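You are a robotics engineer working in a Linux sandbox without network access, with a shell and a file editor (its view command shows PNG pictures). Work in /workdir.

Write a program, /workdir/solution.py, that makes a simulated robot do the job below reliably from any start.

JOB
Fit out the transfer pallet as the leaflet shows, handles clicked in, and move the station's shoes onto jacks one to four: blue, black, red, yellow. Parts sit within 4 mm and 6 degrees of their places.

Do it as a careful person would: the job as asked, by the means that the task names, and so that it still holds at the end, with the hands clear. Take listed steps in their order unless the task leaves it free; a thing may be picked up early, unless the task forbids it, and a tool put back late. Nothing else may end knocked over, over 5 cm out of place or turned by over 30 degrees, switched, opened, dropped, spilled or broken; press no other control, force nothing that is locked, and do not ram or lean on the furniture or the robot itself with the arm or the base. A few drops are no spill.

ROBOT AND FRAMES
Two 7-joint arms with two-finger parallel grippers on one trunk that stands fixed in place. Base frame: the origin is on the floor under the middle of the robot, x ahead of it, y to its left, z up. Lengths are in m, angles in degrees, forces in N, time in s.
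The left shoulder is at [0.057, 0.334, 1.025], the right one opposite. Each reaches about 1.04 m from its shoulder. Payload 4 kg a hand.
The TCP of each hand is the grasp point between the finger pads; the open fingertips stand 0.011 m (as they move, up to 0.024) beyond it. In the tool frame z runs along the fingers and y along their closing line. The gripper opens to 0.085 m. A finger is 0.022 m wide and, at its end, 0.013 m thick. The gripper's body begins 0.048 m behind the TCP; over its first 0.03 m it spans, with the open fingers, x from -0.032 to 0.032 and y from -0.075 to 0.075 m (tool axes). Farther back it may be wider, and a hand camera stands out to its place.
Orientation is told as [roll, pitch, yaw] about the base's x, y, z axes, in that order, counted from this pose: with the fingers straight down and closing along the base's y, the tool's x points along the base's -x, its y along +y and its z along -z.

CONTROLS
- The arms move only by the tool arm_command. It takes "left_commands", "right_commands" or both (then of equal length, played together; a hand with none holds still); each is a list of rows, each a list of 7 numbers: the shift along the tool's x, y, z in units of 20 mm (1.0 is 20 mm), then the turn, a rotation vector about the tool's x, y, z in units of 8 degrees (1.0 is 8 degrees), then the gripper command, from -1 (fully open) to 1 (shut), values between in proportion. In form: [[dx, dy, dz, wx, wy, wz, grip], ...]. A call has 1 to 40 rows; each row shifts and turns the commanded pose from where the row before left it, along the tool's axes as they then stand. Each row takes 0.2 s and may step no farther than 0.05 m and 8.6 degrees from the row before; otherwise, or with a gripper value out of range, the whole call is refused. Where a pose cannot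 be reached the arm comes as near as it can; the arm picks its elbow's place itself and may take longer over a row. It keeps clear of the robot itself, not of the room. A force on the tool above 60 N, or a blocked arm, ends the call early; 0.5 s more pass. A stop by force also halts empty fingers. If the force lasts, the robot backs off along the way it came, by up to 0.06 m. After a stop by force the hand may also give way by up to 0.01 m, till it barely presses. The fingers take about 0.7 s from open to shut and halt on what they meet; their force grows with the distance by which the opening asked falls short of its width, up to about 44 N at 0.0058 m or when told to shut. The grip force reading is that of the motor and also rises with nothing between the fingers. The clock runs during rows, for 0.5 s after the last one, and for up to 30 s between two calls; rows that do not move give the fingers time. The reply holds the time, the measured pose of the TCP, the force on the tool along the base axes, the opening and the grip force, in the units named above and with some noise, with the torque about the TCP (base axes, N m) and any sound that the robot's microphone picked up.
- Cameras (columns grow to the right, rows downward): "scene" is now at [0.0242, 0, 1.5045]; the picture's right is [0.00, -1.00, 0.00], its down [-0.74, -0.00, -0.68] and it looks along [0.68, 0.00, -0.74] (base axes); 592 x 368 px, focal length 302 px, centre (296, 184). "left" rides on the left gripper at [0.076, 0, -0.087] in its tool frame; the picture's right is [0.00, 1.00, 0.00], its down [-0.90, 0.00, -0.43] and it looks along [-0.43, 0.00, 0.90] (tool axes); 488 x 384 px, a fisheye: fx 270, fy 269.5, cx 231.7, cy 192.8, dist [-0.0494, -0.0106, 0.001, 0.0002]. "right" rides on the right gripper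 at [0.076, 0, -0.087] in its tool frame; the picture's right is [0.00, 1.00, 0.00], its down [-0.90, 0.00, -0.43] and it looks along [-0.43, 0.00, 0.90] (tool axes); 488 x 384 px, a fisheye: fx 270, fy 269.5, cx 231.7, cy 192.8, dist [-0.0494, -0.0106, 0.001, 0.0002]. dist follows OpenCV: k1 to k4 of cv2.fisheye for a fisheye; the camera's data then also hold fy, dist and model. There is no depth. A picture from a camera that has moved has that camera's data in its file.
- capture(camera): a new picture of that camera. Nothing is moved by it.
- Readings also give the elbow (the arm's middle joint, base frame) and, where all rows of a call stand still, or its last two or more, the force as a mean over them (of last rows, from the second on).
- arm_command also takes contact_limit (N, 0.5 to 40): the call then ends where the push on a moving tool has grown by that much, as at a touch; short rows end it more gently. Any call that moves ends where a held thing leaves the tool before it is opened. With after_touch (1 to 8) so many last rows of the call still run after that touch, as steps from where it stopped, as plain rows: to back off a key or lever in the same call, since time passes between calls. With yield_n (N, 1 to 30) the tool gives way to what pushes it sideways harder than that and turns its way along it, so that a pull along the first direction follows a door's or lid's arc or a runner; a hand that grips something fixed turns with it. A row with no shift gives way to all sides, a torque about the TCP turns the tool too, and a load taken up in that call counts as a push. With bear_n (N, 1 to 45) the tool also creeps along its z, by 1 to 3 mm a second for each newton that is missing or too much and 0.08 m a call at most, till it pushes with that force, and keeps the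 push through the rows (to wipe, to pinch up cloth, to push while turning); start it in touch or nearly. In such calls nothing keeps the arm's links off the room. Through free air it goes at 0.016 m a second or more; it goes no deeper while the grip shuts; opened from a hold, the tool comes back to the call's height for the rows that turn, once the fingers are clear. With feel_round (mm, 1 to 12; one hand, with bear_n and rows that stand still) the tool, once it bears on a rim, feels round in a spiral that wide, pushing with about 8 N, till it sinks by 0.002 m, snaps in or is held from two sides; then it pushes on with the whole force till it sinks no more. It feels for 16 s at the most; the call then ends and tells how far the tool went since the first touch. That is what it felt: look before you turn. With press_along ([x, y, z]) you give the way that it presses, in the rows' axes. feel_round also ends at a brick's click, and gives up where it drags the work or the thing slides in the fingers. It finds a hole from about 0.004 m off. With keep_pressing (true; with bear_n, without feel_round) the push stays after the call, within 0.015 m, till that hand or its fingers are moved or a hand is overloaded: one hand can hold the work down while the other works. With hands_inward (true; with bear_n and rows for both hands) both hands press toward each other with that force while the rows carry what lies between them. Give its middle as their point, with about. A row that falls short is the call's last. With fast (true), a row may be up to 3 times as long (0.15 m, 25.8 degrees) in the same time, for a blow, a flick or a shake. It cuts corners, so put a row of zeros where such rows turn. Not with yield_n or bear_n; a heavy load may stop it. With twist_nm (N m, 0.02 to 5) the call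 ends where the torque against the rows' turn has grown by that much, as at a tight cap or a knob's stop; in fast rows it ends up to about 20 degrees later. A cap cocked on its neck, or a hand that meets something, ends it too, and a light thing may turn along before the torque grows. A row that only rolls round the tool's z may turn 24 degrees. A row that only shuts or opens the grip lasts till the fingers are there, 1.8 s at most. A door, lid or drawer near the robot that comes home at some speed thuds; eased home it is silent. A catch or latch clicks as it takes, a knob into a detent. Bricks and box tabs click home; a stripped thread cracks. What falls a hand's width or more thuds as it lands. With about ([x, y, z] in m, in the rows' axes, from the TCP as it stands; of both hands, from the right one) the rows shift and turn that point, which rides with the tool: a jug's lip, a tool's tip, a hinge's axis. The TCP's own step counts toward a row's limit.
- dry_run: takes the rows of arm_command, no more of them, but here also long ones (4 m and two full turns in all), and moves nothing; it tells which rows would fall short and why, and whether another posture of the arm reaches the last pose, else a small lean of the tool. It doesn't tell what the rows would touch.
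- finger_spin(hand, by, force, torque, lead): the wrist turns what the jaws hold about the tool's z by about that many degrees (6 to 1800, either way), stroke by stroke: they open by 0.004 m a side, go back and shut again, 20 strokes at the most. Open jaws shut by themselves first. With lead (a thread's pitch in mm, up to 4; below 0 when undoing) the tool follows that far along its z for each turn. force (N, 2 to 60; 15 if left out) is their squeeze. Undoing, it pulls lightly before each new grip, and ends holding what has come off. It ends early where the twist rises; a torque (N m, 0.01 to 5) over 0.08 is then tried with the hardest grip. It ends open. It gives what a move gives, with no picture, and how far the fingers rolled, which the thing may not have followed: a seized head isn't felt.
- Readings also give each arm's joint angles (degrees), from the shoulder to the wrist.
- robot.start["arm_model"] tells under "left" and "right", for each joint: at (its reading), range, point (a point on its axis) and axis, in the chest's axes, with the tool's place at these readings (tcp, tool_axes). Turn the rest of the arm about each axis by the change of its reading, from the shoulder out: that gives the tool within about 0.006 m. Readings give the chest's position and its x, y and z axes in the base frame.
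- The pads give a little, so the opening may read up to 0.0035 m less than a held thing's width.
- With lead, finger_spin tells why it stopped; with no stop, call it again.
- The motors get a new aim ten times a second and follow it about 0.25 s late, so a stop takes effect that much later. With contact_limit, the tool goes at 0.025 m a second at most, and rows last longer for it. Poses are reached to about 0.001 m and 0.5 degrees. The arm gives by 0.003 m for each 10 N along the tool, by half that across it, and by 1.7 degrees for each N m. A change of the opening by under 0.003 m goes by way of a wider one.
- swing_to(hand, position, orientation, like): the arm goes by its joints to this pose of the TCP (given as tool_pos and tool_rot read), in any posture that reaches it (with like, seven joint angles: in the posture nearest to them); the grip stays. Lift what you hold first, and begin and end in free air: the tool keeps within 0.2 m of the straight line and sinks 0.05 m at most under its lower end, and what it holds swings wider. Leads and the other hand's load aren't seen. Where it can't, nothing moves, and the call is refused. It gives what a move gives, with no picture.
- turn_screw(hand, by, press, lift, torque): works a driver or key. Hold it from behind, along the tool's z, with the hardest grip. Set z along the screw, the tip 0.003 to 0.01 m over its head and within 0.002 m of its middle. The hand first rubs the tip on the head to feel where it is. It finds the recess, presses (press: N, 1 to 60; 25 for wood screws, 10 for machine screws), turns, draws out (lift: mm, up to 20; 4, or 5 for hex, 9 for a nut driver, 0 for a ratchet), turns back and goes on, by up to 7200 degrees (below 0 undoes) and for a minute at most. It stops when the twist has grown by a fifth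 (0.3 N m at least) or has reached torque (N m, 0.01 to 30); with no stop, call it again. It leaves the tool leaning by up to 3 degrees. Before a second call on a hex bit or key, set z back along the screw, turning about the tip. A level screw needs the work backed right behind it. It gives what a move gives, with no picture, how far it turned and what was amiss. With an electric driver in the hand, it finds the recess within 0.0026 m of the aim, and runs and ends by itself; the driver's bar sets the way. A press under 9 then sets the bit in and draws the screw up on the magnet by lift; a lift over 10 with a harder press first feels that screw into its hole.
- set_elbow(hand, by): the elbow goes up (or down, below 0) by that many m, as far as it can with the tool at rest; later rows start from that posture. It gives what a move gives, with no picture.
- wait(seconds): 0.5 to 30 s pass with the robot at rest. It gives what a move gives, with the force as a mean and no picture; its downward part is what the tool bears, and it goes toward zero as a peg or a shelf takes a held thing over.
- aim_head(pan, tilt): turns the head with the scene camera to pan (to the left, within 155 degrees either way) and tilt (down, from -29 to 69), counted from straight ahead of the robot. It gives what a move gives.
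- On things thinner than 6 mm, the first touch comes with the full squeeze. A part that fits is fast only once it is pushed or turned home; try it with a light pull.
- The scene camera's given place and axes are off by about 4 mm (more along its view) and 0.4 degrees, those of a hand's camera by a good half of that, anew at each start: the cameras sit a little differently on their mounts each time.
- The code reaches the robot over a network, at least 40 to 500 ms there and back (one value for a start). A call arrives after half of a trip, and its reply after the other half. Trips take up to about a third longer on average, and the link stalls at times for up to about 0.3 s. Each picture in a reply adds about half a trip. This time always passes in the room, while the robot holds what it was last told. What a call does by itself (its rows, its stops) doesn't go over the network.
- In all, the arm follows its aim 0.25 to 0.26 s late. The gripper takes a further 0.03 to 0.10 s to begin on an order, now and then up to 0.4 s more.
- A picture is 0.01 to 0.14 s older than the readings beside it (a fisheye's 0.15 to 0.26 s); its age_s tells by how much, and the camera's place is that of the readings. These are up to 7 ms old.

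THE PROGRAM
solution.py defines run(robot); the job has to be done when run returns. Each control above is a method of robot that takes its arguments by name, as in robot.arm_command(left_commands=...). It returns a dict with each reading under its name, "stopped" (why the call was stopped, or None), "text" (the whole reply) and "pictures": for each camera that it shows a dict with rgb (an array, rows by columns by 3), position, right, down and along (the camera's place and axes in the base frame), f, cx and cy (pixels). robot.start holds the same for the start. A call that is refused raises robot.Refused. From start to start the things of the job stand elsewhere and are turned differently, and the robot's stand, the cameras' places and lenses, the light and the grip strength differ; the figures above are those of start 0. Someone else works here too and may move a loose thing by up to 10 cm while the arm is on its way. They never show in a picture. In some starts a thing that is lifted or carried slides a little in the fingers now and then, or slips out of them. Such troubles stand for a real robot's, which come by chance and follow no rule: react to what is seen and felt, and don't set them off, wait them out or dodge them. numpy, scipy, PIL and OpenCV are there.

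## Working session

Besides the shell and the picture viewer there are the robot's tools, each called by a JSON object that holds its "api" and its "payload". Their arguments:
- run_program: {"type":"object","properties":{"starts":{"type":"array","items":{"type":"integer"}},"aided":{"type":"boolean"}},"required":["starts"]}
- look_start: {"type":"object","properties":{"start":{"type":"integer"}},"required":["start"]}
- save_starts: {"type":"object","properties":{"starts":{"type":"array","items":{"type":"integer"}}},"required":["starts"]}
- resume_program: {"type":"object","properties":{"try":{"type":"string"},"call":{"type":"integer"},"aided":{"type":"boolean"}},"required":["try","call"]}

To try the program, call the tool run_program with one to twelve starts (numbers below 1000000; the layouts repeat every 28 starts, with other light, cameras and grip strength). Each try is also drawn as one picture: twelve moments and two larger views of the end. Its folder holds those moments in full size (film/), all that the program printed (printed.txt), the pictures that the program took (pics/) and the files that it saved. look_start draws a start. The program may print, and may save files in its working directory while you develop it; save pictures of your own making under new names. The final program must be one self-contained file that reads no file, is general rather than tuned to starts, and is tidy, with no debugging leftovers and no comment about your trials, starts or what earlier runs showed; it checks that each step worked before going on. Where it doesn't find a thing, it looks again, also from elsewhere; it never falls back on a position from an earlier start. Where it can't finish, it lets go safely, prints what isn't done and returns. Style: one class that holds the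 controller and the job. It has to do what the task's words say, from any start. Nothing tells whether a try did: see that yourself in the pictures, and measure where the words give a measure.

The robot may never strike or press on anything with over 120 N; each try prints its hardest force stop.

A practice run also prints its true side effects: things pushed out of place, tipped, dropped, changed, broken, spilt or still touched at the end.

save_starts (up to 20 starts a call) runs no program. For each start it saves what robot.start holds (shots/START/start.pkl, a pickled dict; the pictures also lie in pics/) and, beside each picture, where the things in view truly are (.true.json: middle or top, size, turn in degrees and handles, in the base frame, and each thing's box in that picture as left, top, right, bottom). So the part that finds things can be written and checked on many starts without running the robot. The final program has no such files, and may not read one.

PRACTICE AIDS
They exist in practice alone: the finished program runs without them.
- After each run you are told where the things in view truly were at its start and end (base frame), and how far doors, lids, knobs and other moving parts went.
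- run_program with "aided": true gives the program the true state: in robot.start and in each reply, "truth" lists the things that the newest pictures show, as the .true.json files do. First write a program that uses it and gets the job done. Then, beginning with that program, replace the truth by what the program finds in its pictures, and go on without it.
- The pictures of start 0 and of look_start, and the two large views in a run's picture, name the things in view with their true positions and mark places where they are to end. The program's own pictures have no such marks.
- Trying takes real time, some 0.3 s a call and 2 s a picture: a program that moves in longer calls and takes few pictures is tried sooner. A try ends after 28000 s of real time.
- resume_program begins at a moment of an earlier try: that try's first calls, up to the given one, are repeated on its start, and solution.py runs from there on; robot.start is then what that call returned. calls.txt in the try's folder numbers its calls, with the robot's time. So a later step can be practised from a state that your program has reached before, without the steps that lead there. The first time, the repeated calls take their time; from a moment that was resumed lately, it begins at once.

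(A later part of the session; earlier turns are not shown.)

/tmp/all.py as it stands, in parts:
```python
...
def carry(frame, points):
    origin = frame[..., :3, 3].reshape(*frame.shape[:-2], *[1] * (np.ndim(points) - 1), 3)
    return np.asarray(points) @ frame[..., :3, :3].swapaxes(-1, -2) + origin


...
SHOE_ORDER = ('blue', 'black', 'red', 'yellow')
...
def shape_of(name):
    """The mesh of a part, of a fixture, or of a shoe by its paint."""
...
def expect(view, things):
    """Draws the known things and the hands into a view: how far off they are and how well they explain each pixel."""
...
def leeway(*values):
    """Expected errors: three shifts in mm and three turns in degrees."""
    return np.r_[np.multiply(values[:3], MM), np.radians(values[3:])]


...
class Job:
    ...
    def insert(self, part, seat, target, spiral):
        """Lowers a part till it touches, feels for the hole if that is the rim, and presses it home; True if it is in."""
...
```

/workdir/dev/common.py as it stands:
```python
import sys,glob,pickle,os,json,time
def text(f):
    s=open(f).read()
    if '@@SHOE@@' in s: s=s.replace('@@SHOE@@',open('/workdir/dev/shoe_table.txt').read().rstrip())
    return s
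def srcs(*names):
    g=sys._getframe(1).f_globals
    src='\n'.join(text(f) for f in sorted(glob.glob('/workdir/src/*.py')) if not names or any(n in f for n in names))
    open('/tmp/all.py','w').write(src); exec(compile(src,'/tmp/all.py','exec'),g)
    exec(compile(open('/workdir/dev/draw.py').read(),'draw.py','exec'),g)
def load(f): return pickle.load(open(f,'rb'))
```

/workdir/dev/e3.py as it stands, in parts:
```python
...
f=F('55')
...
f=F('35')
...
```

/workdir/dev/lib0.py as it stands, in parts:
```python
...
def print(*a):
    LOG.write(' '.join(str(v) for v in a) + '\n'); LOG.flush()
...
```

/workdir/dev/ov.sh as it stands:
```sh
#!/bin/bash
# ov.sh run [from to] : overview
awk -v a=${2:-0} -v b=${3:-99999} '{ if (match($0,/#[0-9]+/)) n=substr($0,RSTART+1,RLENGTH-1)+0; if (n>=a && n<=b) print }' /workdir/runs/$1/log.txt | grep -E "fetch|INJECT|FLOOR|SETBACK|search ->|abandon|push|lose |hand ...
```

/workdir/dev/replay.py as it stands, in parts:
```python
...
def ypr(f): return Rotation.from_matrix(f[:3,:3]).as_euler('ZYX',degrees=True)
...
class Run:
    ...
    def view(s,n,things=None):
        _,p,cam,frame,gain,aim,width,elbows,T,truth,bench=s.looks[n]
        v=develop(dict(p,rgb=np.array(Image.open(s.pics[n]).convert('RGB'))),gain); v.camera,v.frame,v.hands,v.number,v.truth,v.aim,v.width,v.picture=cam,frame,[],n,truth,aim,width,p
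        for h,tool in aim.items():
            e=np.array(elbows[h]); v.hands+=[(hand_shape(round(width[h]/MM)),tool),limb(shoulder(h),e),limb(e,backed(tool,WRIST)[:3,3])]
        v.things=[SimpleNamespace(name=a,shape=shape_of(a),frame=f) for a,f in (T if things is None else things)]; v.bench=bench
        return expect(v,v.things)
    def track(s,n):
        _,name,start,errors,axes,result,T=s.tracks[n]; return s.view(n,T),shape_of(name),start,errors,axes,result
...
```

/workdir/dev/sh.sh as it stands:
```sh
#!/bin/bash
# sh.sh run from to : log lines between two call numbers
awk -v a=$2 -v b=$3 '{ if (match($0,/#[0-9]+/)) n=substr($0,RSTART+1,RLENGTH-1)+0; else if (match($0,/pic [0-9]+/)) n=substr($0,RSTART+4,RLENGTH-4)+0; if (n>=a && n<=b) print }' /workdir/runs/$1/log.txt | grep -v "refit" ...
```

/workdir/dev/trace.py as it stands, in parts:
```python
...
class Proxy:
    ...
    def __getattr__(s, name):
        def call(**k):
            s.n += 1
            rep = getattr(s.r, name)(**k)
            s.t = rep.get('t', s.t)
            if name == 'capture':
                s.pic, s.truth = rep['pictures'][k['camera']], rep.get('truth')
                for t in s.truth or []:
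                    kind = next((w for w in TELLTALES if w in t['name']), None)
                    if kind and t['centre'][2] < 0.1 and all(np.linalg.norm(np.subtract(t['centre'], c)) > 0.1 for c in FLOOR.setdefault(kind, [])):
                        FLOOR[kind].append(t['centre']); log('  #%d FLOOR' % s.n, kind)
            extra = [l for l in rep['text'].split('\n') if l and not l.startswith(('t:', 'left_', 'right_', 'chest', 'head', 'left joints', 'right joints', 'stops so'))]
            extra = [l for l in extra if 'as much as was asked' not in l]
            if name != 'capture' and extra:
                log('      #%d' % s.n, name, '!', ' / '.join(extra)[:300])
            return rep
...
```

```bash
cd /workdir; sed -i "s/extra = \[l for l in extra if 'as much as was asked' not in l\]/extra = [l for l in extra if 'as much as was asked' not in l and not l.startswith('hardest press')]/" dev/trace.py; dev/ov.sh 025_start220 270 400 200; dev/sh.sh 025_start220 335 367 220; dev/sh.sh 025_start220 548 575 200 | grep -v hardest
```

```text
#277 fetch rest [551 -288 740][-51 0 0] c0.3 right at [0 -5 67] w 12 o 40 tilt 15 az -141 s0.0
#291 set_down c0.3 pallet [702 -326 750] tilt 15 az -90 s0.2
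#299 fetch blue [818 279 784] c1.7 left at [-25 -1 56] w 43 o 68 tilt 30 az 3 s0.2
#315 set_down c0.9 pallet [819 -63 799] tilt 30 az 2 s0.8
#325 fetch black [818 103 784] c1.6 right at [-25 0 56] w 44 o 68 tilt 31 az 15 s0.5
#341 set_down c0.2 pallet [817 -151 799] tilt 29 az 15 s0.0
#351 fetch red [843 432 766][-8 -31 0] c12.5 left at [-36 -2 48] w 43 o 68 tilt 11 az -16 s0.2
#367 hand_over c11.6 at [-87 2 64] w 66 o 85
follow black pic 338 m0.60 l0.55 c0.5 pads [0 -1 0][0 0 1] 
#338 attach -> grip force 20.9 width 43.4 bar 0.48 
follow black pic 341 m0.61 l0.53 c0.5 pads [0.7 -0.3 1.4][0 2.3 0.4] 
#341 sight_load -> [0.5 0.3 1.4][0.5 1.8 -0.1] T[1.6 -1.6 0.3] y-179 t2 
#341 t605 deliver black
#341 t605 set_down cost 0.2 pallet [817 -151 799][0 0 0] tilt 29 az 15 str 0.0
follow black pic 344 m0.60 l0.53 c0.5 pads [0 0.4 0][-0.6 0.1 0.1] 
#344 sight_load -> [0.5 0.3 1.4][0.5 1.8 -0.1] T[1.3 -1.1 -0.6] y180 t0 
#345 right n30 STOP [781.4 -155.3 874.4] F[1 -0.5 -2.5] w43.4 3
#347 insert -> True [0.5 -0.9 -0.6][-0.3 0 -0.1] (6s)
#351 t624 fetch red [843 432 766][-8 -31 0] cost 12.5 left at [-36 -2 48] z [-0.3 0 -0.9] y [0.1 -1 0] w 43 o 68 tilt 11 az -16 str 0.2
track red pic 356 m0.78 l0.86 c0.8 base [1 0 3.2][0.5 -0.2 0.6] T[0.9 -0.4 4.2] y172 t32
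follow red pic 360 m0.70 l0.79 c0.7 base [1.2 0.5 0][-0.2 -0.4 0] T[2.1 0.1 4.1] y172 t32
follow red pic 364 m0.69 l0.77 c0.7 base [0.8 -0.6 -0.6][-0.5 -0.1 0.1] T[1.9 -0.5 3.5] y172 t31
#364 attach -> grip force 20.9 width 44.3 bar 0.55 
follow red pic 367 m0.72 l0.77 c0.7 pads [0 0 0][-0.1 0 0] 
#367 sight_load -> [0.8 0.8 0.2][-0.7 0.2 -0.1] T[2 -0.3 4.8] y173 t31 
#367 t649 deliver red
#367 t649 hand_over cost 11.6 at [-87 2 64] z [0.5 0 -0.9] y [0 -1 0] w 66 o 85
follow yellow pic 548 m0.58 l0.48 c0.5 pads [0 -0.1 0.1][0.1 0.2 0] 
#548 sight_load -> [-0.6 0.9 -0.6][0.4 -0.3 -1.1] T[0.6 -1.1 0.8] y-180 t1 
#548 t1008 deliver yellow
#548 t1008 set_down cost 0.2 pallet [817 -326 799][0 0 0] tilt 31 az 14 str 0.1
follow yellow pic 551 m0.57 l0.47 c0.5 pads [0.1 -0.2 0.2][0.3 0.1 0] 
#551 sight_load -> [-0.6 0.9 -0.6][0.4 -0.3 -1.1] T[1.1 -0.2 -0.2] y179 t1 
#552 right n31 STOP [781.5 -330 873.5] F[1.6 0.2 -2] w43.4 3
#554 insert -> True [-0.5 -1.7 -0.8][-0.1 0.2 0] (8s)
#558 t1028 check 
#571 t1048 fetch blue [817 -64 799][4 0 0] cost 1.0 right at [-28 -1 62] z [0.5 0 -0.9] y [0.1 -1 0] w 43 o 68 tilt 30 az 8 str 0.0
track blue pic 575 m0.79 l0.87 c0.8 base [1 0.6 0][0 0 0.2] T[0.1 0.1 0.6] y-175 t0
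```

```bash
cd /workdir; dev/ov.sh 025_start212 300 600 200;  dev/sh.sh 025_start212 470 560 200
```

```text
#307 fetch rest [536 -354 740][-24 0 0] c0.4 right at [0 -5 67] w 12 o 40 tilt 15 az -114 s0.1
#321 set_down c0.3 pallet [702 -377 751][180 0 0] tilt 15 az 90 s0.2
#330 fetch blue [819 228 784] c3.5 left at [-16 -1 63] w 42 o 68 tilt 40 az 3 s0.9
#346 set_down c1.2 pallet [819 -113 799] tilt 36 az 1 s1.1
#356 fetch black [818 53 784] c1.2 right at [-25 0 56] w 44 o 68 tilt 31 az 15 s0.1
#372 set_down c0.3 pallet [816 -202 799] tilt 31 az 14 s0.2
#382 fetch red [778 466 753][118 4 78] c23.0 left at [-98 -1 65] w 42 o 68 tilt 36 az -45 s1.3
#411 hand_over c17.5 at [-13 0 17] w 23 o 49
#439 hand_over c8.4 at [-25 -1 56] w 43 o 69
#467 set_down c4.4 station [816 53 786] tilt 30 az 4 s0.1
#482 fetch red [816 53 786] c1.2 right at [-25 0 56] w 44 o 68 tilt 31 az 15 s0.1
#498 set_down c0.2 pallet [818 -289 799] tilt 31 az 14 s0.1
#512 fetch yellow [818 141 784] c2.7 right at [-16 -1 63] w 42 o 68 tilt 41 az 12 s0.3
#527 set_down c1.0 pallet [818 -377 799] tilt 41 az 10 s0.8
VERDICT han 1/0/0 han 1/0/0 pos 0/0/0 pos 1/0/0 pos 0/2/0 pos 1/1/0 res 1/0/0 res 1/0/0 res 1/0/1 res 1/0/0 blu 1/1/0 bla 1/0/0 red 4/5/0! yel 2/2/0
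END calls 552 1068 real 1309 cpu 181
follow red pic 470 m0.54 l0.47 c0.5 pads [-0.1 0.3 0.5][-0.4 0.5 -0.7] 
#470 sight_load -> [-0.7 0.8 -1][-0.5 -0.5 -0.4] T[-0.4 -0.9 4.2] y-179 t2 
#471 left n31 STOP [780.5 51.1 880.8] F[-1.7 0.6 0.1] w43.7 3
#472 the left tool went since the first touch: [0.0004, 0.0007, -0.0161] / stopped in row 1 (left hand): it sank and bears again, or is held from two sides; the commanded pose is now the measured one
#472 left n1 STOP [781.8 50.5 864.2] F[0 0.5 0.9] w43.3 
#474 left n9 STOP [781.8 50.6 864.2] F[0.2 -0.6 1.3] w43.3 6
#476 left n12 STOP [781.8 50.6 864.2] F[0.6 1.3 0.9] w43.3 10
#478 insert -> True [1.3 -0.4 2.8][0 -0.2 -0.1] (8s)
#482 t932 fetch red [816 53 786][0 0 0] cost 1.2 right at [-25 0 56] z [0.5 0.1 -0.9] y [0.1 -1 -0.1] w 44 o 68 tilt 31 az 15 str 0.1
track red pic 487 m0.81 l0.88 c0.8 base [1.4 -0.8 0][0 0 0.2] T[0.2 -0.2 0.9] y-180 t0
follow red pic 491 m0.63 l0.61 c0.5 pads [0 0.5 0][0 0 -0.3] 
follow red pic 495 m0.53 l0.48 c0.5 pads [0 -1 0][0 0 1] 
#495 attach -> grip force 41.0 width 43.2 bar 0.41 
follow red pic 498 m0.56 l0.48 c0.5 pads [0.1 -0.1 0.2][0.1 0.3 0.1] 
#498 sight_load -> [-0.1 0.8 0.3][0.5 -0.2 -0.9] T[0.6 -1.7 0.7] y180 t1 
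#498 t959 deliver red
#498 t959 set_down cost 0.2 pallet [818 -289 799][0 0 0] tilt 31 az 14 str 0.1
follow red pic 501 m0.54 l0.47 c0.5 pads [0 0.1 0][-0.2 0.1 0.1] 
#501 sight_load -> [-0.1 0.8 0.3][0.5 -0.2 -0.9] T[1.7 -1.8 2.6] y179 t1 
#502 right n32 STOP [780.8 -290.6 894] F[0.8 0.3 -2.9] w43.2 3
#503 the right tool went since the first touch: [0.0009, 0.0037, 0.0016]
#508 insert -> True [-1.7 1.2 1.6][-0.8 1.1 0] (27s)
#512 t998 fetch yellow [818 141 784][0 0 0] cost 2.7 right at [-16 -1 63] z [0.6 0.1 -0.8] y [0.1 -1 -0.1] w 42 o 68 tilt 41 az 12 str 0.3
track yellow pic 516 m0.77 l0.85 c0.8 base [1.3 -1.3 0][0 0 0.2] T[1.4 -1.5 -0.9] y180 t0
follow yellow pic 520 m0.59 l0.63 c0.5 pads [0 1 0][0 0 -0.8] 
follow yellow pic 524 m0.59 l0.58 c0.5 pads [0 -1.1 0][0 0 1] 
#524 attach -> grip force 40.8 width 43.7 bar 0.49 
follow yellow pic 527 m0.63 l0.58 c0.5 pads [0.2 -0.1 0.4][0.2 0.4 0] 
#527 sight_load -> [-1.2 1.2 -1.8][0.9 -0.5 -0.9] T[1.1 -2 0.1] y179 t1 
#527 t1017 deliver yellow
#527 t1017 set_down cost 1.0 pallet [818 -377 799][0 0 0] tilt 41 az 10 str 0.8
follow yellow pic 530 m0.61 l0.55 c0.5 pads [0.1 0 0.2][0 0.2 0] 
#530 sight_load -> [-1.2 1.2 -1.8][0.9 -0.5 -0.9] T[1.9 -0.6 -0.6] y179 t1 
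#531 right n31 STOP [789.2 -379 879.1] F[0.6 0.1 -1.7] w43.7 3
#533 insert -> True [0.6 -0.4 0.3][0 -0.2 0] (7s)
#537 t1038 check 
VERDICT han 1/0/0 han 1/0/0 pos 0/0/0 pos 1/0/0 pos 0/2/0 pos 1/1/0 res 1/0/0 res 1/0/0 res 1/0/1 res 1/0/0 blu 1/1/0 bla 1/0/0 red 4/5/0! yel 2/2/0
END calls 552 t 1068 real 1309 cpu 181
```

```bash
cd /workdir; sed -n 500,512p runs/025_start212/calls.txt | tr '\n' ';'; cat > dev/t66.py <<'E'
import sys; sys.path.insert(0,'/workdir/dev')
from replay import *
# after-release shoe yaw: fit vs truth
import re
rows=[]
for d in sorted(glob.glob('/workdir/runs/02[235]_*')):
    r=Run(d)
    if not r.pics: continue
    log=open(d+'/log.txt').read()
    for m in re.finditer(r'set_down cost \S+ pallet \[8\d\d -?\d+ 79\d\].*?#(\d+) insert -> True',log,re.S):
        n=min((k for k in r.looks if k>int(m.group(1))),default=None)
        if n is None: continue
        v=r.view(n)
        sh=[t for t in v.things if t.name in SHOE_ORDER]
        t=min(sh,key=lambda t:np.linalg.norm(carry(t.frame,t.shape.middle)[:2]-v.aim[v.camera][:2,3]))
        if abs(t.frame[2,3]-0.799)>0.004: continue
        expect(v,[x for x in v.things if x is not t])
        s=track([v],t.shape,t.frame,leeway(0.5,0.5,0.01,0.01,0.01,5),t.frame)
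        mid=carry(s.frame,t.shape.middle)
        T=min((x for x in v.truth if 'shoe' in x['name']),key=lambda x:np.linalg.norm(mid-x['centre']))
        ty=(T['yaw']+360)%360-180
        print(os.path.basename(d),n,t.name,'m%.2f'%s.match,'yaw %.1f'%ypr(s.frame)[0],'true',ty,'tilt',T['tilt'],np.round((mid-T['centre'])*1000,1),'seat',np.round((carry(t.frame,t.shape.middle)-T['centre'])*1000,1))
E
python3 dev/t66.py 2>&1 | awk '{print}' | cut -c1-130 > /tmp/t66.txt; wc -l /tmp/t66.txt; awk '{d=$8; if (d<0) d=-d; if (d>=3) print}' /tmp/t66.txt; awk '{e=$6-$8; s+=e; q+=e*e; t+=$8; tt+=$8*$8; n++} END {print s/n, sqrt(q/n-(s/n)^2), t/n, sqrt(tt/n-(t/n)^2)}' /tmp/t66.txt
```

```text
500 964.9 s wait;501 965.0 s capture;502 969.2 s arm_command;503 988.5 s arm_command;504 989.6 s wait;505 990.4 s arm_command;506 991.5 s wait;507 992.2 s arm_command;508 993.0 s arm_command;509 994.4 s arm_command;510 996.5 s arm_command;511 997.6 s wait;512 997.7 s capture;85 /tmp/t66.txt
022_start164 972 black m0.83 yaw -3.0 true -3.0 tilt 0 [ 1.3 -0.7  1. ] seat [ 0.5 -1.6  1. ]
025_start212 512 red m0.83 yaw -4.5 true -5.0 tilt 0 [ 0.9 -0.7  1.2] seat [ 1.  -4.3  1.2]
025_start214 433 black m0.85 yaw -3.3 true -3.0 tilt 0 [ 0.2 -2.   0.9] seat [ 0.1 -4.   0.9]
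-0.0588235 0.319299 -0.541176 1.15354
```

```bash
cd /workdir; dev/ov.sh 025_start217 380 1500 150
```

```text
#380 fetch rest [539 -188 740][-179 0 0] c0.4 right at [0 5 67] w 12 o 40 tilt 15 az -89 s0.1
#394 set_down c0.3 pallet [702 -289 750][180 0 0] tilt 15 az -89 s0.2
#403 fetch rest [632 -324 740][-25 0 0] c0.4 right at [0 -5 67] w 12 o 40 tilt 15 az -115 s0.1
#417 set_down c0.3 pallet [702 -377 750][180 0 0] tilt 18 az 89 s0.2
#426 fetch blue [816 224 784][-3 0 0] c5.1 left at [-16 -1 63] w 42 o 68 tilt 40 az 1 s1.0
#442 set_down c1.0 pallet [818 -112 799] tilt 40 az 2 s0.6
#452 fetch black [817 299 795][4 0 -25] c5.2 left at [-25 -1 56] w 43 o 68 tilt 37 az -31 s0.0
#467 set_down c4.7 station [817 53 785] tilt 29 az 5 s0.1
#468 lose black [819 203 878][3 -2 -17]
SETBACK the black has left the left hand
#483 search -> | [815 288 780][-19 -24 51] (42s)
#483 fetch yellow [818 140 784] c3.8 left at [-25 -1 56] w 43 o 68 tilt 30 az 3 s0.1
#498 set_down c3.5 station [817 53 785] tilt 30 az 4 s0.1
#513 fetch black [815 288 780][-19 -24 51] c84.3 left at [-32 -3 56] w 45 o 72 tilt 38 az 57 s0.1
#513 push black [-35 20 0] c1.2 at [819 213 815] left tilt 25 az 30 s0.1
#519 lose black [791 302 780][-19 -24 51]
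#534 search -> | [775 296 762][-30 4 79] (30s)
#534 fetch black [775 296 762][-30 4 79] c11.5 left at [-94 -1 67] w 38 o 52 tilt 28 az -51 s0.2
#550 lose black [764 202 907][-38 3 73]
SETBACK the black has left the left hand
#565 search -> | [777 295 762][-35 3 78] (51s)
#565 fetch black [777 295 762][-35 3 78] c14.4 left at [-94 -1 67] w 38 o 52 tilt 29 az -56 s0.4
#580 hand_over c7.5 at [-27 1 47] w 43 o 69
#590 hand_over c7.9 at [-12 -1 48] w 43 o 69
#618 set_down c1.8 pallet [817 -201 800] tilt 19 az 4 s0.0
#629 fetch red [798 413 764][9 -30 1] c12.0 left at [-39 -2 49] w 43 o 68 tilt 1 az -78 s0.3
#645 hand_over c11.7 at [-91 2 70] w 66 o 85
#672 set_down c1.5 pallet [817 -288 799] tilt 20 az 1 s0.0
#682 fetch yellow [816 56 784][2 0 0] c1.1 right at [-25 0 56] w 44 o 68 tilt 31 az 18 s0.1
#697 set_down c0.1 pallet [815 -377 799] tilt 31 az 13 s0.0
#720 fetch yellow [817 -377 799] c4.4 right at [-25 0 56] w 44 o 68 tilt 31 az 15 s0.0
#735 set_down c3.5 station [817 55 786] tilt 31 az 14 s0.1
#746 fetch handle [759 -400 771][0 0 54] c1.9 right at [1 0 51] w 14 o 40 tilt 55 az 71 s1.0
#757 lose handle [759 -398 770][-1 0 54]
SETBACK the right hand did not shut on the handle
#773 search -> | [759 -442 749] (25s)
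#773 press handle
#779 press -> False (10s)
#779 press handle
#783 press -> False (5s)
#783 fetch yellow [817 53 786] c1.1 right at [-25 0 56] w 44 o 68 tilt 31 az 15 s0.1
#798 set_down c0.1 pallet [818 -376 798] tilt 31 az 15 s0.0
#821 fetch yellow [818 -377 799] c4.4 right at [-25 0 56] w 44 o 68 tilt 31 az 15 s0.0
#836 set_down c3.5 station [817 53 786] tilt 31 az 15 s0.1
#847 fetch handle [757 -495 815][0 3 -100] c16.5 right at [-20 0 56] w 14 o 40 tilt 80 az 60 s0.4
#862 hand_over c13.3 at [20 -3 54] w 15 o 41
#872 hand_over c13.5 at [20 -3 54] w 15 o 41
#900 hand_over c8.0 at [-22 0 35] w 14 o 40
#928 set_down c0.3 pallet [760 -442 750] tilt 3 az -171 s0.7
SETBACK the handle does not go into its place
#956 set_down c0.3 pallet [760 -442 750] tilt 3 az -33 s0.1
#971 lose handle [758 -442 751]
#986 search -> | [762 -384 766][-2 0 83] (31s)
#986 fetch handle [762 -384 766][-2 0 83] c25.2 right at [-18 3 54] w 15 o 40 tilt 7 az -92 s0.3
#997 lose handle [762 -385 767][-2 -4 81]
SETBACK the right hand did not shut on the handle
#1013 search -> | [763 -384 772][177 0 -90] (44s)
#1013 fetch handle [763 -384 772][177 0 -90] c24.5 right at [18 -3 54] w 15 o 40 tilt 0 az -126 s0.4
#1024 lose handle [763 -385 772][178 3 -88]
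SETBACK the right hand did not shut on the handle
#1040 search -> | [763 -383 768][177 0 -87] (43s)
#1040 fetch handle [763 -383 768][177 0 -87] c22.9 right at [18 -3 54] w 15 o 40 tilt 3 az -92 s0.4
#1055 hand_over c14.3 at [-12 0 56] w 14 o 40
#1064 hand_over c17.7 at [-17 -3 54] w 15 o 41
#1094 hand_over c10.9 at [22 0 44] w 14 o 40
#1122 set_down c0.7 pallet [760 -442 750][180 0 0] tilt 0 az -38 s0.3
#1133 press handle
#1139 press -> True (6s)
#1139 fetch red [815 -286 800][-4 0 -10] c9.0 right at [-28 -1 62] w 44 o 52 tilt 30 az -6 s0.0
#1143 lose blue [817 -113 799]
SETBACK something near the red has moved
#1159 search -> | [815 -108 800][-3 -4 -10] (39s)
#1159 fetch red [817 -289 800][-3 0 -13] c9.9 right at [-31 -2 67] w 44 o 52 tilt 30 az -9 s0.0
#1174 set_down c4.9 station [817 141 786] tilt 30 az 11 sinf
#1188 fetch black [817 -201 799] c19.3 right at [-90 2 70] w 66 o 85 tilt 30 az -0 s1.2
#1203 hand_over c13.5 at [-16 -1 55] w 43 o 69
#1231 set_down c4.8 station [818 317 786] tilt 9 az 6 s0.5
#1249 fetch post [818 -290 751][0 0 -8] c0.8 right at [3 0 37] w 35 o 60 tilt 17 az -27 s0.2
#1265 set_down c0.2 pallet [817 -289 750] tilt 13 az -1 s0.3
#1274 lose rest [701 -285 750][-178 0 0]
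#1289 search -> | [702 -289 750][-180 0 0] (28s)
#1289 fetch blue [815 -108 800][-3 -4 -10] c5.0 left at [-28 -1 62] w 43 o 68 tilt 35 az -14 s0.1
#1305 set_down c4.1 station [816 230 785] tilt 29 az 3 s0.0
#1315 fetch post [820 -112 750][-1 -6 -7] c2.8 right at [1 0 44] w 35 o 44 tilt 22 az -18 s0.4
#1320 lose rest [702 -112 749][180 5 -7]
SETBACK something near the post has moved
#1336 search -> | [702 -113 750][180 0 0] (21s)
#1336 fetch blue [817 230 785] c3.5 left at [-16 -1 63] w 42 o 68 tilt 40 az 3 s1.0
#1351 set_down c1.0 pallet [817 -114 799] tilt 40 az 5 s1.0
#1361 fetch black [816 318 785] c16.5 left at [-16 -1 55] w 43 o 68 tilt 10 az 3 s0.4
#1376 hand_over c14.1 at [-87 2 64] w 66 o 85
#1402 set_down c3.3 pallet [817 -202 799] tilt 30 az 0 s1.2
#1424 fetch red [817 141 786] c4.8 right at [-31 -2 67] w 44 o 68 tilt 31 az 15 s1.0
#1439 set_down c0.2 pallet [819 -288 799] tilt 31 az 14 s0.1
#1445 set_down c0.1 pallet [819 -288 799] tilt 28 az 11 s0.0
#1454 fetch yellow [817 53 786] c1.1 right at [-25 0 56] w 44 o 68 tilt 31 az 15 s0.1
#1468 set_down c0.1 pallet [816 -377 799] tilt 31 az 14 s0.0
VERDICT han 1/0/0 han 1/0/0 pos 0/0/0 pos 88/1/0! pos 0/1/0 pos 0/1/0 res 0/0/0 res 1/0/0 res 1/1/1 res 0/0/0 blu 2/1/0 bla 1/1/0 red 2/2/0 yel 1/0/0
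END calls 1493 3743 real 3346 cpu 819
```

```bash
cd /workdir; dev/sh.sh 025_start217 697 722 200; python3 - <<'E'
import sys; sys.path.insert(0,'dev')
from replay import *
r=Run('025_start217')
for n,l in r.looks.items():
    if n>60 and n<860:
        T=[(t['centre'],t['yaw'],t['tilt']) for t in l[9] if 'handle' in t['name'] and t['centre'][1]<-0.3]
        E=[(np.round(carry(f,shape_of(a).middle),3).tolist(),ypr(f).round().tolist()) for a,f in l[8] if a=='handle' and f[1,3]<-0.3]
        s=str(T)+str(E)
        if T and s!=globals().get('o'): print(n,s); o=s
E
```

```text
follow yellow pic 697 m0.52 l0.44 c0.5 pads [0.2 -0.2 0.4][0.3 0.6 0] 
#697 sight_load -> [0.4 1.5 -1.1][1.3 -0.3 -1.9] T[0.2 -2.2 0] y-177 t2 
#697 t1748 deliver yellow
#697 t1748 set_down cost 0.1 pallet [815 -377 799][0 0 0] tilt 31 az 13 str 0.0
follow yellow pic 700 m0.54 l0.45 c0.5 pads [0.2 -0.4 0.4][0.7 0.3 0] 
#700 sight_load -> [0.4 1.5 -1.1][1.3 -0.3 -1.9] T[0.2 -1.4 0.4] y178 t1 
#701 right n30 STOP [779.8 -381.9 872.9] F[0.1 0 -2.3] w43.9 3
#703 insert -> True [-1.1 -2.8 -0.4][0.1 0.2 0.1] (9s)
#707 t1773 check 
#720 t1798 fetch yellow [817 -377 799][0 0 0] cost 4.4 right at [-25 0 56] z [0.5 0.1 -0.9] y [0.1 -1 -0.1] w 44 o 68 tilt 31 az 15 str 0.0
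61 [([0.593, -0.38, 0.774], 0.0, 0)][([0.592, -0.38, 0.774], [90.0, -0.0, 0.0])]
65 [([0.593, -0.38, 0.774], 0.0, 0)][([0.593, -0.382, 0.774], [90.0, -0.0, 0.0])]
69 [([0.593, -0.38, 0.775], 0.0, 0)][([0.593, -0.381, 0.774], [90.0, -0.0, 0.0])]
72 [([0.594, -0.379, 0.804], 0.0, 0)][([0.595, -0.381, 0.804], [90.0, 0.0, 0.0])]
75 [([0.761, -0.439, 0.813], -90.0, 1)][([0.76, -0.439, 0.811], [0.0, 0.0, -0.0])]
83 [([0.76, -0.442, 0.781], -90.0, 0)][([0.759, -0.442, 0.78], [-0.0, -0.0, -0.0])]
136 [([0.76, -0.442, 0.781], -90.0, 0)][([0.759, -0.442, 0.781], [0.0, -0.0, -0.0])]
163 [([0.76, -0.442, 0.781], -90.0, 0)][([0.758, -0.443, 0.781], [-0.0, -0.0, -0.0])]
187 [([0.76, -0.442, 0.781], -90.0, 0)][([0.758, -0.443, 0.78], [-0.0, -0.0, -0.0])]
223 [([0.76, -0.442, 0.781], -90.0, 0)][([0.76, -0.442, 0.78], [0.0, -0.0, -0.0])]
242 [([0.76, -0.442, 0.781], -90.0, 0)][([0.758, -0.442, 0.78], [0.0, -0.0, -0.0])]
265 [([0.76, -0.442, 0.781], -90.0, 0)][([0.759, -0.443, 0.781], [-0.0, -0.0, -0.0])]
271 [([0.76, -0.442, 0.781], -90.0, 0)][([0.758, -0.442, 0.781], [-0.0, -0.0, -0.0])]
333 [([0.76, -0.442, 0.781], -90.0, 0)][([0.758, -0.442, 0.78], [-0.0, -0.0, -0.0])]
357 [([0.76, -0.442, 0.781], -90.0, 0)][([0.759, -0.443, 0.78], [-0.0, -0.0, -0.0])]
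380 [([0.76, -0.442, 0.781], -90.0, 0)][([0.759, -0.442, 0.78], [-0.0, -0.0, -0.0])]
403 [([0.76, -0.442, 0.781], -90.0, 0)][([0.76, -0.442, 0.78], [-0.0, -0.0, -0.0])]
426 [([0.76, -0.442, 0.781], -90.0, 0)][([0.759, -0.441, 0.781], [-0.0, -0.0, -0.0])]
452 [([0.76, -0.442, 0.781], -90.0, 0)][([0.759, -0.443, 0.781], [-0.0, -0.0, -0.0])]
487 [([0.76, -0.442, 0.781], -90.0, 0)][([0.76, -0.442, 0.781], [0.0, -0.0, -0.0])]
538 [([0.76, -0.442, 0.781], -90.0, 0)][([0.759, -0.443, 0.781], [0.0, -0.0, -0.0])]
569 [([0.76, -0.442, 0.781], -90.0, 0)][([0.76, -0.443, 0.781], [0.0, -0.0, -0.0])]
629 [([0.76, -0.442, 0.781], -90.0, 0)][([0.759, -0.441, 0.78], [0.0, -0.0, -0.0])]
682 [([0.76, -0.442, 0.781], -90.0, 0)][([0.757, -0.442, 0.78], [-0.0, -0.0, -0.0])]
707 [([0.76, -0.442, 0.781], -90.0, 0)][([0.759, -0.441, 0.78], [-0.0, -0.0, -0.0])]
724 [([0.76, -0.442, 0.781], -90.0, 0)][([0.758, -0.425, 0.789], [-0.0, 0.0, 54.0])]
754 [([0.76, -0.442, 0.781], -90.0, 0)][([0.76, -0.424, 0.788], [-0.0, -0.0, 54.0])]
762 [([0.76, -0.442, 0.781], -90.0, 0)][]
787 [([0.76, -0.442, 0.781], -90.0, 0)][([0.759, -0.442, 0.78], [-0.0, 0.0, -0.0])]
808 [([0.76, -0.442, 0.781], -90.0, 0)][([0.758, -0.443, 0.78], [-0.0, 0.0, 0.0])]
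825 [([0.76, -0.442, 0.781], -90.0, 0)][([0.757, -0.465, 0.81], [0.0, 3.0, -100.0])]
855 [([0.76, -0.442, 0.781], -90.0, 0)][([0.758, -0.466, 0.808], [-2.0, -0.0, -104.0])]
859 [([0.76, -0.442, 0.781], -90.0, 0)][([0.758, -0.468, 0.809], [-1.0, -0.0, -106.0])]
```

```bash
cd /workdir; cat src/30_vision.py | sed -n 95,291p
```

```text
    paints = np.concatenate([shape.paints for shape, _ in placed])
    normals = np.cross(corners[:, 1] - corners[:, 0], corners[:, 2] - corners[:, 0])
    offsets = (normals * corners[:, 0]).sum(axis=1)
    outlines = (16 * pixels_of(view, corners)).astype(np.int32)
    drawn = np.flatnonzero((offsets < 0) & (corners[..., 2].min(axis=1) > 0.004) & (outlines.max(axis=1) > 0).all(axis=1)
                           & (outlines.min(axis=1) < 16 * np.array(view.valid.shape[::-1])).all(axis=1))
    face = np.full(view.valid.shape, len(corners), np.int32)
    for k in drawn[np.argsort(-corners[drawn, :, 2].max(axis=1))].tolist():
        cv2.fillConvexPoly(face, outlines[k], k, cv2.LINE_4, 4)
    planes = np.r_[normals / np.minimum(offsets, -1e-15)[:, None], [(0, 0, 0.1)]].astype(np.float32)
    across, down = ((np.arange(size, dtype=np.float32) - np.float32(middle)) / np.float32(view.focal)
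                    for size, middle in zip(face.shape[::-1], view.centre))
    nearness = planes[:, 0][face] * across + planes[:, 1][face] * down[:, None] + planes[:, 2][face]
    depth = np.maximum(1 / np.maximum(nearness, 0.1), np.r_[corners[..., 2].min(axis=1), 0].astype(np.float32)[face])
    view.depth = cv2.erode(np.where(view.valid, depth, np.float32(0)), np.ones((3, 3)))
    paint = np.where(face < len(corners), np.r_[paints, 0][face], view.ground)
    view.explained = np.take_along_axis(view.colours, paint[None], 0)[0]
    return view


# ---------------------------------------------------------------- finding a thing by its colours

def probed(view, shape, frames):
    """For each pose and probe of a mesh: how much it shows (1 in all for a whole view), how like its paint its pixel
    is, and how well that pixel is explained already."""
    eye = carry(inverse(frames), view.frame[:3, 3]) - shape.middle
    points = carry((inverse(view.frame) @ frames).astype(np.float32), shape.probes)
    cells = cells_of(view, points)
    weight = shape.shown[(eye @ WAYS.T).argmax(axis=1)] * ((points[..., 2] < view.depth.ravel()[cells] + 0.006) & (points[..., 2] > 0.01))
    return (weight, view.colours.ravel()[cells + shape.probe_paints * view.valid.size] / np.float32(255),
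            view.explained.ravel()[cells] / np.float32(255))


def evidence(views, shape, frames):
    """For each pose, how much better the mesh explains the pixels it covers than what is known does."""
    return sum((weight * (like - explained - 0.08)).sum(axis=1) for weight, like, explained in (probed(view, shape, frames) for view in views))


def resemblance(views, shape, frame, paints=PAINTS):
    """How like their paints the mesh's visible patches of these paints are, and how much of them shows."""
    weight, like, _ = np.concatenate([probed(view, shape, frame[None]) for view in views], axis=1)
    weight = weight * np.isin(shape.probe_paints, [PAINTS.index(paint) for paint in paints])
    return (weight * like).sum() / (weight.sum() + 0.002), weight.sum()


def climb(merit, starts, middle, errors, rounds=(60, 30, 16, 10, 6, 4, 3)):
    """Improves the best of many starting poses by trying ever smaller random changes; returns the best few."""
    chance = np.random.default_rng(len(starts))
    frames, merits = starts, merit(starts)
    for number, keep in enumerate(rounds):
        frames = frames[np.argsort(-merits)[:keep]]
        steps = chance.normal(size=(len(frames), 20 + 8 * number, 6)) * errors * 0.75 ** number
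        steps[:, 0] = 0
        centres = carry(frames, middle)[:, None]
        turns = spin(steps[..., 3:].reshape(-1, 3)).reshape(*steps.shape[:2], 3, 3)
        tried = pose(centres + steps[..., :3], turns) @ pose(-centres) @ frames[:, None]
        scores = merit(tried.reshape(-1, 4, 4)).reshape(steps.shape[:2])
        frames, merits = tried[np.arange(len(frames)), scores.argmax(axis=1)], scores.max(axis=1)
    return frames[np.argsort(-merits)]


def clusters(views, paints, grid, spread, count):
    """The places in a grid of points where most views show one of the paints and nothing known accounts for it."""
    votes, voters = np.zeros((2, *grid.shape[:3]), np.float32)
    for view in views:
        fresh = np.maximum(view.colours[[PAINTS.index(paint) for paint in paints]].max(axis=0).astype(np.float32) - view.explained, 0)
        local = carry(inverse(view.frame), grid)
        cells = cells_of(view, local)
        seen = (local[..., 2] > 0.02) & (local[..., 2] < view.depth.ravel()[cells])
        votes += seen * np.sqrt(cv2.blur(fresh / 255, (5, 5)).ravel()[cells].clip(0, 1))
        voters += seen
    density = gaussian_filter((votes / (voters + 0.7)) ** 4, spread, mode='nearest')
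    peaks = (density == maximum_filter(density, 5)) & (density > 0.002)
    return grid[peaks][np.argsort(-density[peaks])[:count]]


# ---------------------------------------------------------------- placing a thing by its edges

def sample(image, pixels):
    return cv2.remap(image, pixels.astype(np.float32), None, cv2.INTER_LINEAR, borderMode=cv2.BORDER_REPLICATE)


def edge_matches(view, shape, frame, reach):
    """Pairs the visible edges of a mesh with edges in the picture that lie within reach pixels across them."""
    eye = carry(inverse(frame), view.frame[:3, 3])
    facing = (np.einsum('ij,ij->i', shape.normals, eye - shape.corners[:, 0]) > 0)[shape.sides]
    index = np.flatnonzero((facing[:, 0] != facing[:, 1]) | (shape.sharp & facing[:, 0]))
    index = index[in_sight(view, carry(frame, shape.edge[index]))]
    index = index[~hidden(eye, shape.edge[index], shape.corners)]
    if not len(index):
        return None
    points, facing = carry(frame, shape.edge[index] + shape.warp[index]), facing[index]
    near = np.where(facing[:, 0], shape.sides[index, 0], shape.sides[index, 1])
    far = shape.sides[index].sum(axis=1) - near
    pixels = project(view, points)
    along = project(view, points + MM * shape.tangents[index] @ frame[:3, :3].T) - pixels
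    normals = unit(along[:, ::-1] * (1, -1))
    inward = project(view, points + 0.05 * (carry(frame, shape.corners[near].mean(axis=1)) - points)) - pixels
    normals *= -np.sign(np.einsum('ij,ij->i', normals, inward) + 1e-12)[:, None]
    offsets = np.arange(-reach - 2, reach + 2.1, 0.5)
    line = pixels[:, None] + offsets[:, None] * normals[:, None]
    profile = sum(sample(view.image, line + side * unit(along)[:, None]) for side in (-1, 0, 1)) / 3
    strength = np.linalg.norm(profile[:, 2:] - profile[:, :-2], axis=2)[:, 3:-3]
    inner, outer = np.zeros((2, *line.shape[:2]))
    for paint in set(shape.paints[near]) | set(shape.paints[far]):
        likeness = sample(view.colours[paint], line) / 255
        inner[shape.paints[near] == paint] = likeness[shape.paints[near] == paint]
        outer[shape.paints[far] == paint] = likeness[shape.paints[far] == paint]
    beyond = np.where((facing.all(axis=1) & (near != far))[:, None], outer[:, 8:], 1 - inner[:, 8:])
    likely = (0.1 + 0.9 * inner[:, :-8]) * (0.4 + 0.6 * beyond)
    offsets = offsets[4:-4]
    merit = np.sqrt(strength) * likely * np.exp(-0.5 * (offsets / (0.9 * reach)) ** 2)
    merit[:, 1:-1] *= (strength[:, 1:-1] >= strength[:, :-2]) & (strength[:, 1:-1] >= strength[:, 2:])
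    best, row = 1 + merit[:, 1:-1].argmax(axis=1), np.arange(len(index))
    before, peak, after = (strength[row, best + k] for k in (-1, 0, 1))
    miss = offsets[best] + np.clip(0.25 * (after - before) / (2 * peak - before - after + 1e-6), -0.25, 0.25)
    slope = np.stack([((project(view, points + 0.1 * MM * axis) - pixels) * normals).sum(axis=1) for axis in np.eye(3)], 1)
    scale = view.focal * MM / np.linalg.norm(points - view.frame[:3, 3], axis=1)
    return SimpleNamespace(index=index, points=points, slope=slope / (0.1 * MM), miss=miss, scale=scale,
                           weight=ramp(peak, 3, 14) * likely[row, best] * (merit[row, best] > 0),
                           length=np.minimum(np.linalg.norm(along, axis=1) / scale, 1))


def robust(found, reach):
    """Least-squares weights of edge matches. Far ones count less, and so do very close views, where the mesh's own errors show."""
    weight = found.weight * found.length / (1 + (found.miss / max(0.5, 0.35 * reach)) ** 2) ** 1.5
    return weight / (1 + (0.55 * found.scale) ** 4) ** 0.5


def nudged(frame, twist, axes):
    """The frame shifted along and turned about the given axes."""
    return axes @ pose(twist[:3], spin(twist[3:])) @ inverse(axes) @ frame


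def twist_rows(found, axes):
    local = found.slope @ axes[:3, :3]
    return np.c_[local, np.cross(carry(inverse(axes), found.points), local)]


def leeway(*values):
    """Expected errors: three shifts in mm and three turns in degrees."""
    return np.r_[np.multiply(values[:3], MM), np.radians(values[3:])]


def fit(views, shape, start, errors, axes=None, reaches=(8, 6, 4, 3, 2, 2)):
    """Moves a mesh onto its edges in the views. Returns the pose and the share of its edges that agree."""
    axes = pose(carry(start, shape.middle)) if axes is None else axes
    frame, twist, agreeing = start, np.zeros(6), 0.0
    for reach in reaches:
        matches = [found for found in (edge_matches(view, shape, frame, reach) for view in views) if found]
        if not matches:
            return frame, 0.0
        normal, gradient = np.diag(errors ** -2.0), -twist / errors ** 2
        for found in matches:
            rows, weight = twist_rows(found, shifted(axes, axes[:3, :3] @ twist[:3])), robust(found, reach)
            normal, gradient = normal + rows.T * weight @ rows, gradient + rows.T * weight @ found.miss
        twist = twist + np.linalg.solve(normal, gradient)
        frame = nudged(start, twist, axes)
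        agreeing = (sum((found.length * np.sqrt(found.weight) * (np.abs(found.miss) < 0.8 + 0.4 * found.scale)).sum() for found in matches)
                    / (5 + sum(found.length.sum() for found in matches)))
    return frame, agreeing


def as_seen(view, shape, frame):
    """The mesh with its edges drawn onto those that a picture shows at a known pose, which takes out the mesh's own errors."""
    found, warp = edge_matches(view, shape, frame, 4), shape.warp.copy()
    if found:
        warp[found.index] = found.slope @ frame[:3, :3] * ((found.weight > 0.02) * found.miss / (found.slope ** 2).sum(axis=1))[:, None]
    return SimpleNamespace(**{**vars(shape), 'warp': warp})


def edge_shift(view, shape, before, after):
    """By how many pixels a mesh's visible edges move across themselves from one pose to another."""
    found = edge_matches(view, shape, after, 2)
    return np.abs((found.slope * (found.points - carry(before @ inverse(after), found.points))).sum(axis=1) * found.weight).max() if found else 0.0


def calibrate(views, shape, start):
    """Fits a level mesh and the mounting of the cameras together. Returns the mesh's pose and each camera's error."""
    cameras = sorted({view.camera for view in views})
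    errors = np.r_[leeway(30, 30, 10, 0.02, 0.02, 5), np.tile(leeway(3, 3, 5, 0.3, 0.3, 0.3), len(cameras)),
                   np.tile(leeway(0.4, 0.4, 0.4, 0.06, 0.06, 0.06), len(views))]
    axes, state = pose(start[:3, 3]), np.zeros(len(errors))
    blocks = np.arange(len(errors)).reshape(-1, 6)
    for reach in (14, 10, 7, 5, 3, 2, 2, 2):
        normal, gradient = np.diag(errors ** -2.0), -state / errors ** 2
        for view, own in zip(views, blocks[1 + len(cameras):]):
            mount, trial = blocks[1 + cameras.index(view.camera)], SimpleNamespace(**vars(view))
            trial.frame = nudged(view.frame, state[mount] + state[own], view.frame)
            found = edge_matches(trial, shape, nudged(start, state[:6], axes), reach)
            if found:
                rows, weight = np.zeros((len(found.miss), len(errors))), robust(found, reach)
                rows[:, :6] = twist_rows(found, axes)
                rows[:, mount] = rows[:, own] = -twist_rows(found, trial.frame)
                normal, gradient = normal + rows.T * weight @ rows, gradient + rows.T * weight @ found.miss
        state = state + np.linalg.solve(normal, gradient)
    return nudged(start, state[:6], axes), {camera: pose(state[own[:3]], spin(state[own[3:]])) for camera, own in zip(cameras, blocks[1:])}
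```

```bash
cd /workdir; cat src/35_find.py; cat dev/t28.py | head -40
```

```text
# ---------------------------------------------------------------- searching the bench

TELLTALES = {'shoe': ('red', 'yellow', 'blue', 'white', 'mint'), 'handle': ('orange',), 'rest': ('green',), 'post': ('steel', 'navy')}
SURE, STILL, PLAIN = 0.52, 0.46, 0.72     # least quality of a find; least match of a known thing; a match beyond doubt
CELL = 0.005
PLAN = np.stack(np.meshgrid(np.arange(0.2, 1.4, CELL), np.arange(-1.1, 1.1, CELL), [0.0], indexing='ij'), axis=-1)[:, :, 0]


def plan_cells(points):
    """Where points lie in maps of the room as seen from above."""
    index = ((points[..., :2] - PLAN[0, 0, :2]) / CELL + 0.5).astype(int)
    return index[..., 0].clip(0, PLAN.shape[0] - 1), index[..., 1].clip(0, PLAN.shape[1] - 1)


def bench_map(views, height):
    """How far each cell of the plan lies inside the outline of the wooden top."""
    wood = np.zeros(PLAN.shape[:2], np.uint8)
    for view in views:
        cells = cells_of(view, carry(inverse(view.frame), PLAN + UP * height))
        wood |= (view.colours[PAINTS.index('wood')].ravel()[cells] > 200) & view.valid.ravel()[cells]
    _, labels, sizes, _ = cv2.connectedComponentsWithStats(cv2.morphologyEx(wood, cv2.MORPH_OPEN, np.ones((3, 3))))
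    top = (labels == 1 + sizes[1:, cv2.CC_STAT_AREA].argmax()).astype(np.uint8)
    cv2.fillConvexPoly(top, cv2.convexHull(cv2.findNonZero(top)), 1)
    return CELL * (cv2.distanceTransform(top, cv2.DIST_L2, 3) - cv2.distanceTransform(1 - top, cv2.DIST_L2, 3))


def nearest_views(views, point, count=5):
    """The closest views that show the neighbourhood of a point."""
    around = point + 0.02 * WAYS[:75:5]
    showing = [view for view in views if in_sight(view, around).mean() > 0.3]
    return sorted(showing, key=lambda view: np.linalg.norm(view.frame[:3, 3] - point))[:count]


def judged(views, shape, frame, agreeing):
    """A pose, how much of the thing shows, how well colours and edges match, and how sure a find it would be."""
    like, covered = resemblance(views, shape, frame)
    gained = evidence(views, shape, frame[None])[0] / (covered + 0.1)
    return SimpleNamespace(frame=frame, covered=covered, like=like, agreeing=agreeing, match=0.5 * like + 0.5 * agreeing,
                           quality=0.25 * like + 0.25 * gained + 0.5 * agreeing)


def merit_of(found):
    return found.quality * min(found.covered, 4) ** 0.3


def refine(views, shape, start, reaches=(8, 6, 4, 3, 2, 2)):
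    """Fits a resting thing near a pose, and sets it exactly upright if its edges allow that."""
    frame, agreeing = fit(views, shape, start, leeway(6, 6, 6, 8, 8, 8), reaches=reaches)
    if frame[2, 2] > 0.94:
        straight = pose(carry(frame, shape.middle), turn('z', heading(frame))) @ pose(-shape.middle)
        straight, share = fit(views, shape, straight, leeway(3, 3, 3, 0.01, 0.01, 5), reaches=(5, 3, 2, 2))
        if share > agreeing - 0.06:
            frame, agreeing = straight, share
    return judged(views, shape, frame, agreeing)


def follow(views, shape, start, errors, axes=None):
    """Refits a thing in close views."""
    return judged(views, shape, *fit(views, shape, start, errors, axes, reaches=(14, 9, 6, 4, 3, 2, 2)))


def track(views, shape, start, errors, axes=None):
    """Follows a thing; where that fits poorly, other starts within its leeway are tried too."""
    axes = pose(carry(start, shape.middle)) if axes is None else axes
    best = follow(views, shape, start, errors, axes)
    if best.match < PLAIN:
        twists = np.random.default_rng(0).normal(size=(1500, 6)) * errors * 1.5
        starts = axes @ pose(twists[:, :3], spin(twists[:, 3:])) @ inverse(axes) @ start
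        likely = starts[np.argsort(-evidence(views, shape, starts))[:4]]
        other = max((follow(views, shape, frame, errors, axes) for frame in likely), key=merit_of)
        best = other if other.match > best.match + 0.05 and merit_of(other) > merit_of(best) else best
    return best


def hop(fitted, best, shape, errors, tries):
    """Improves a find by fitting it anew from starts that are scattered about the best pose so far."""
    for twist in np.random.default_rng(tries).normal(size=(tries, 6)) * errors * np.resize((1.5, 1, 0.6), (tries, 1)):
        best = max(best, fitted(nudged(best.frame, twist, pose(carry(best.frame, shape.middle)))), key=merit_of)
    return best


def ground_map(fixtures, bench):
    """The height of the bench, or of a fixture's plate on it, under each cell of the plan."""
    heights = np.full(PLAN.shape[:2], bench)
    for fixture in (fixtures[name] for name in ('pallet', 'station', 'rack')):
        feet, local = fixture.shape.vertices[fixture.shape.vertices[:, 2] < -MM, :2], carry(inverse(fixture.frame), PLAN)[..., :2]
        heights[((local > feet.min(axis=0) + CELL) & (local < feet.max(axis=0) - CELL)).all(axis=-1)] = fixture.frame[2, 3]
    return heights


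def buried(shape, frames, ground):
    """For each pose, the share of a part that would be inside the ground; an upright one may stand in a socket."""
    points = carry(frames, shape.probes)
    depths = ground[plan_cells(points)] - points[..., 2] - SOCKET_DEPTH * MM * (frames[..., 2, 2:3] > 0.85)
    return ramp(depths, 0.002, 0.007).mean(axis=-1)


def polish(views, shape, starts, ground):
    """Fits a resting thing that may lie or lean well off some poses. A handle's thin legs hardly show, so they are tried all round its bar."""
    def merit(frames):
        return evidence(views, shape, frames) - 2 * len(views) * buried(shape, frames, ground)

    def fitted(frame):
        seen = refine(views, shape, frame)
        seen.quality -= 2 * buried(shape, seen.frame, ground)
        seen.doubtful = seen.match < PLAIN or seen.quality < SURE
        return seen

    best = max(map(fitted, starts), key=merit_of)
    if best.doubtful:
        frames = climb(merit, np.repeat(starts, 8, axis=0), shape.middle, leeway(6, 6, 6, 7, 7, 7), rounds=(8, 8, 6, 4, 3, 2, 2))
        best = max(best, *map(fitted, frames), key=merit_of)
    if shape is shape_of('handle') and best.frame[2, 2] < 0.9999:
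        rolled = best.frame @ pose((0, 0, BAR_HEIGHT * MM), turn('x', range(20, 360, 20))) @ pose((0, 0, -BAR_HEIGHT * MM))
        best = max([best, *map(fitted, rolled[buried(shape, rolled, ground) < 0.1])], key=merit_of)
    if best.doubtful and best.quality > 0.7 * SURE:
        best = hop(fitted, best, shape, leeway(2, 2, 2, 3, 3, 3), 6)
    return best


def find_fixture(views, name, height, nearest, farthest):
    """A level thing that faces the robot, with its origin at a height and between two distances ahead."""
    shape, telltale = shape_of(name), {'pallet': 'yellow', 'leaflet': 'paper'}.get(name, 'slate')

    def merit(frames):
        return evidence(views, shape, frames)

    def fitted(frame):
        seen = judged(views, shape, *fit(views, shape, frame, leeway(20, 20, 0.2, 0.01, 0.01, 4), reaches=(12, 8, 5, 3, 2)))
        seen.quality *= 0.5 + 0.5 * resemblance(views, shape, seen.frame, [telltale])[0]
        return seen

    places = list(product(np.arange(nearest, farthest, 0.02), np.arange(-0.65, 0.65, 0.03), [height]))
    starts = pose(np.array(places)[:, None], turn('z', np.arange(-20, 21, 10))).reshape(-1, 4, 4)
    starts, found = starts[np.argsort(-merit(starts))], []
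    while len(starts) and len(found) < 6:
        close = np.linalg.norm(starts[:, :3, 3] - starts[0, :3, 3], axis=1) < 0.12
        found.append(fitted(climb(merit, starts[close][:12], shape.middle, leeway(10, 15, 0, 0, 0, 3), rounds=(12, 6, 4, 2, 1, 1))[0]))
        starts = starts[~close]
    return hop(fitted, max(found, key=merit_of), shape, leeway(15, 25, 0, 0, 0, 7), 90 if name == 'leaflet' else 6)


def find_near(views, shape, point, paint, ground):
    """The best few poses, in any attitude, of a thing that shows a paint at about that point."""
    own = shape.probe_paints == PAINTS.index('leather' if paint in SHOE_ORDER else paint)
    outline = shape.vertices[thinned(shape.vertices, 30)]

    def height(frames):
        points = carry(frames, outline)
        return (points[..., 2] - ground[plan_cells(points)]).min(axis=1)

    def merit(frames):
        return evidence(views, shape, frames) - len(views) * (2 * buried(shape, frames, ground) + 0.3 * ramp(height(frames), 0.01, 0.13))

    starts = pose(point, ATTITUDES) @ pose(-shape.probes[own].mean(axis=0))
    spread = 3 + 80 * shape.radius
    return climb(merit, np.r_[starts[::2], shifted(starts, -UP * height(starts)[:, None])], shape.middle, leeway(spread, spread, spread, 9, 9, 9))
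import sys; sys.path.insert(0,'dev')
from replay import *
def job_at(r,n):
    class R: start={h+k:v for h in HANDS for k,v in (('_tool_pos',[0,0,1]),('_tool_rot',[0,0,0]))}
    j=Job(R); state=r.state(n)
    for p,q in zip(j.parts,state.pop('parts')): vars(p).update(q)
    j.fixtures={n:SimpleNamespace(shape=shape_of(n),**f) for n,f in state.pop('fixtures').items()}
    for p in j.parts: p.shunned=[(*s,4)[:3] for s in p.shunned]
    state['phantoms']=[x for x in state.get('phantoms',[]) if isinstance(x,tuple)]
    vars(j).update(state); j.inland=j.inland.astype(np.float32); return j
if __name__=='__main__':
    j=job_at(Run('013'),565)
    for p in j.parts: print(p.name,(p.frame[:3,3]*1000).round(),ypr(p.frame).round())
```

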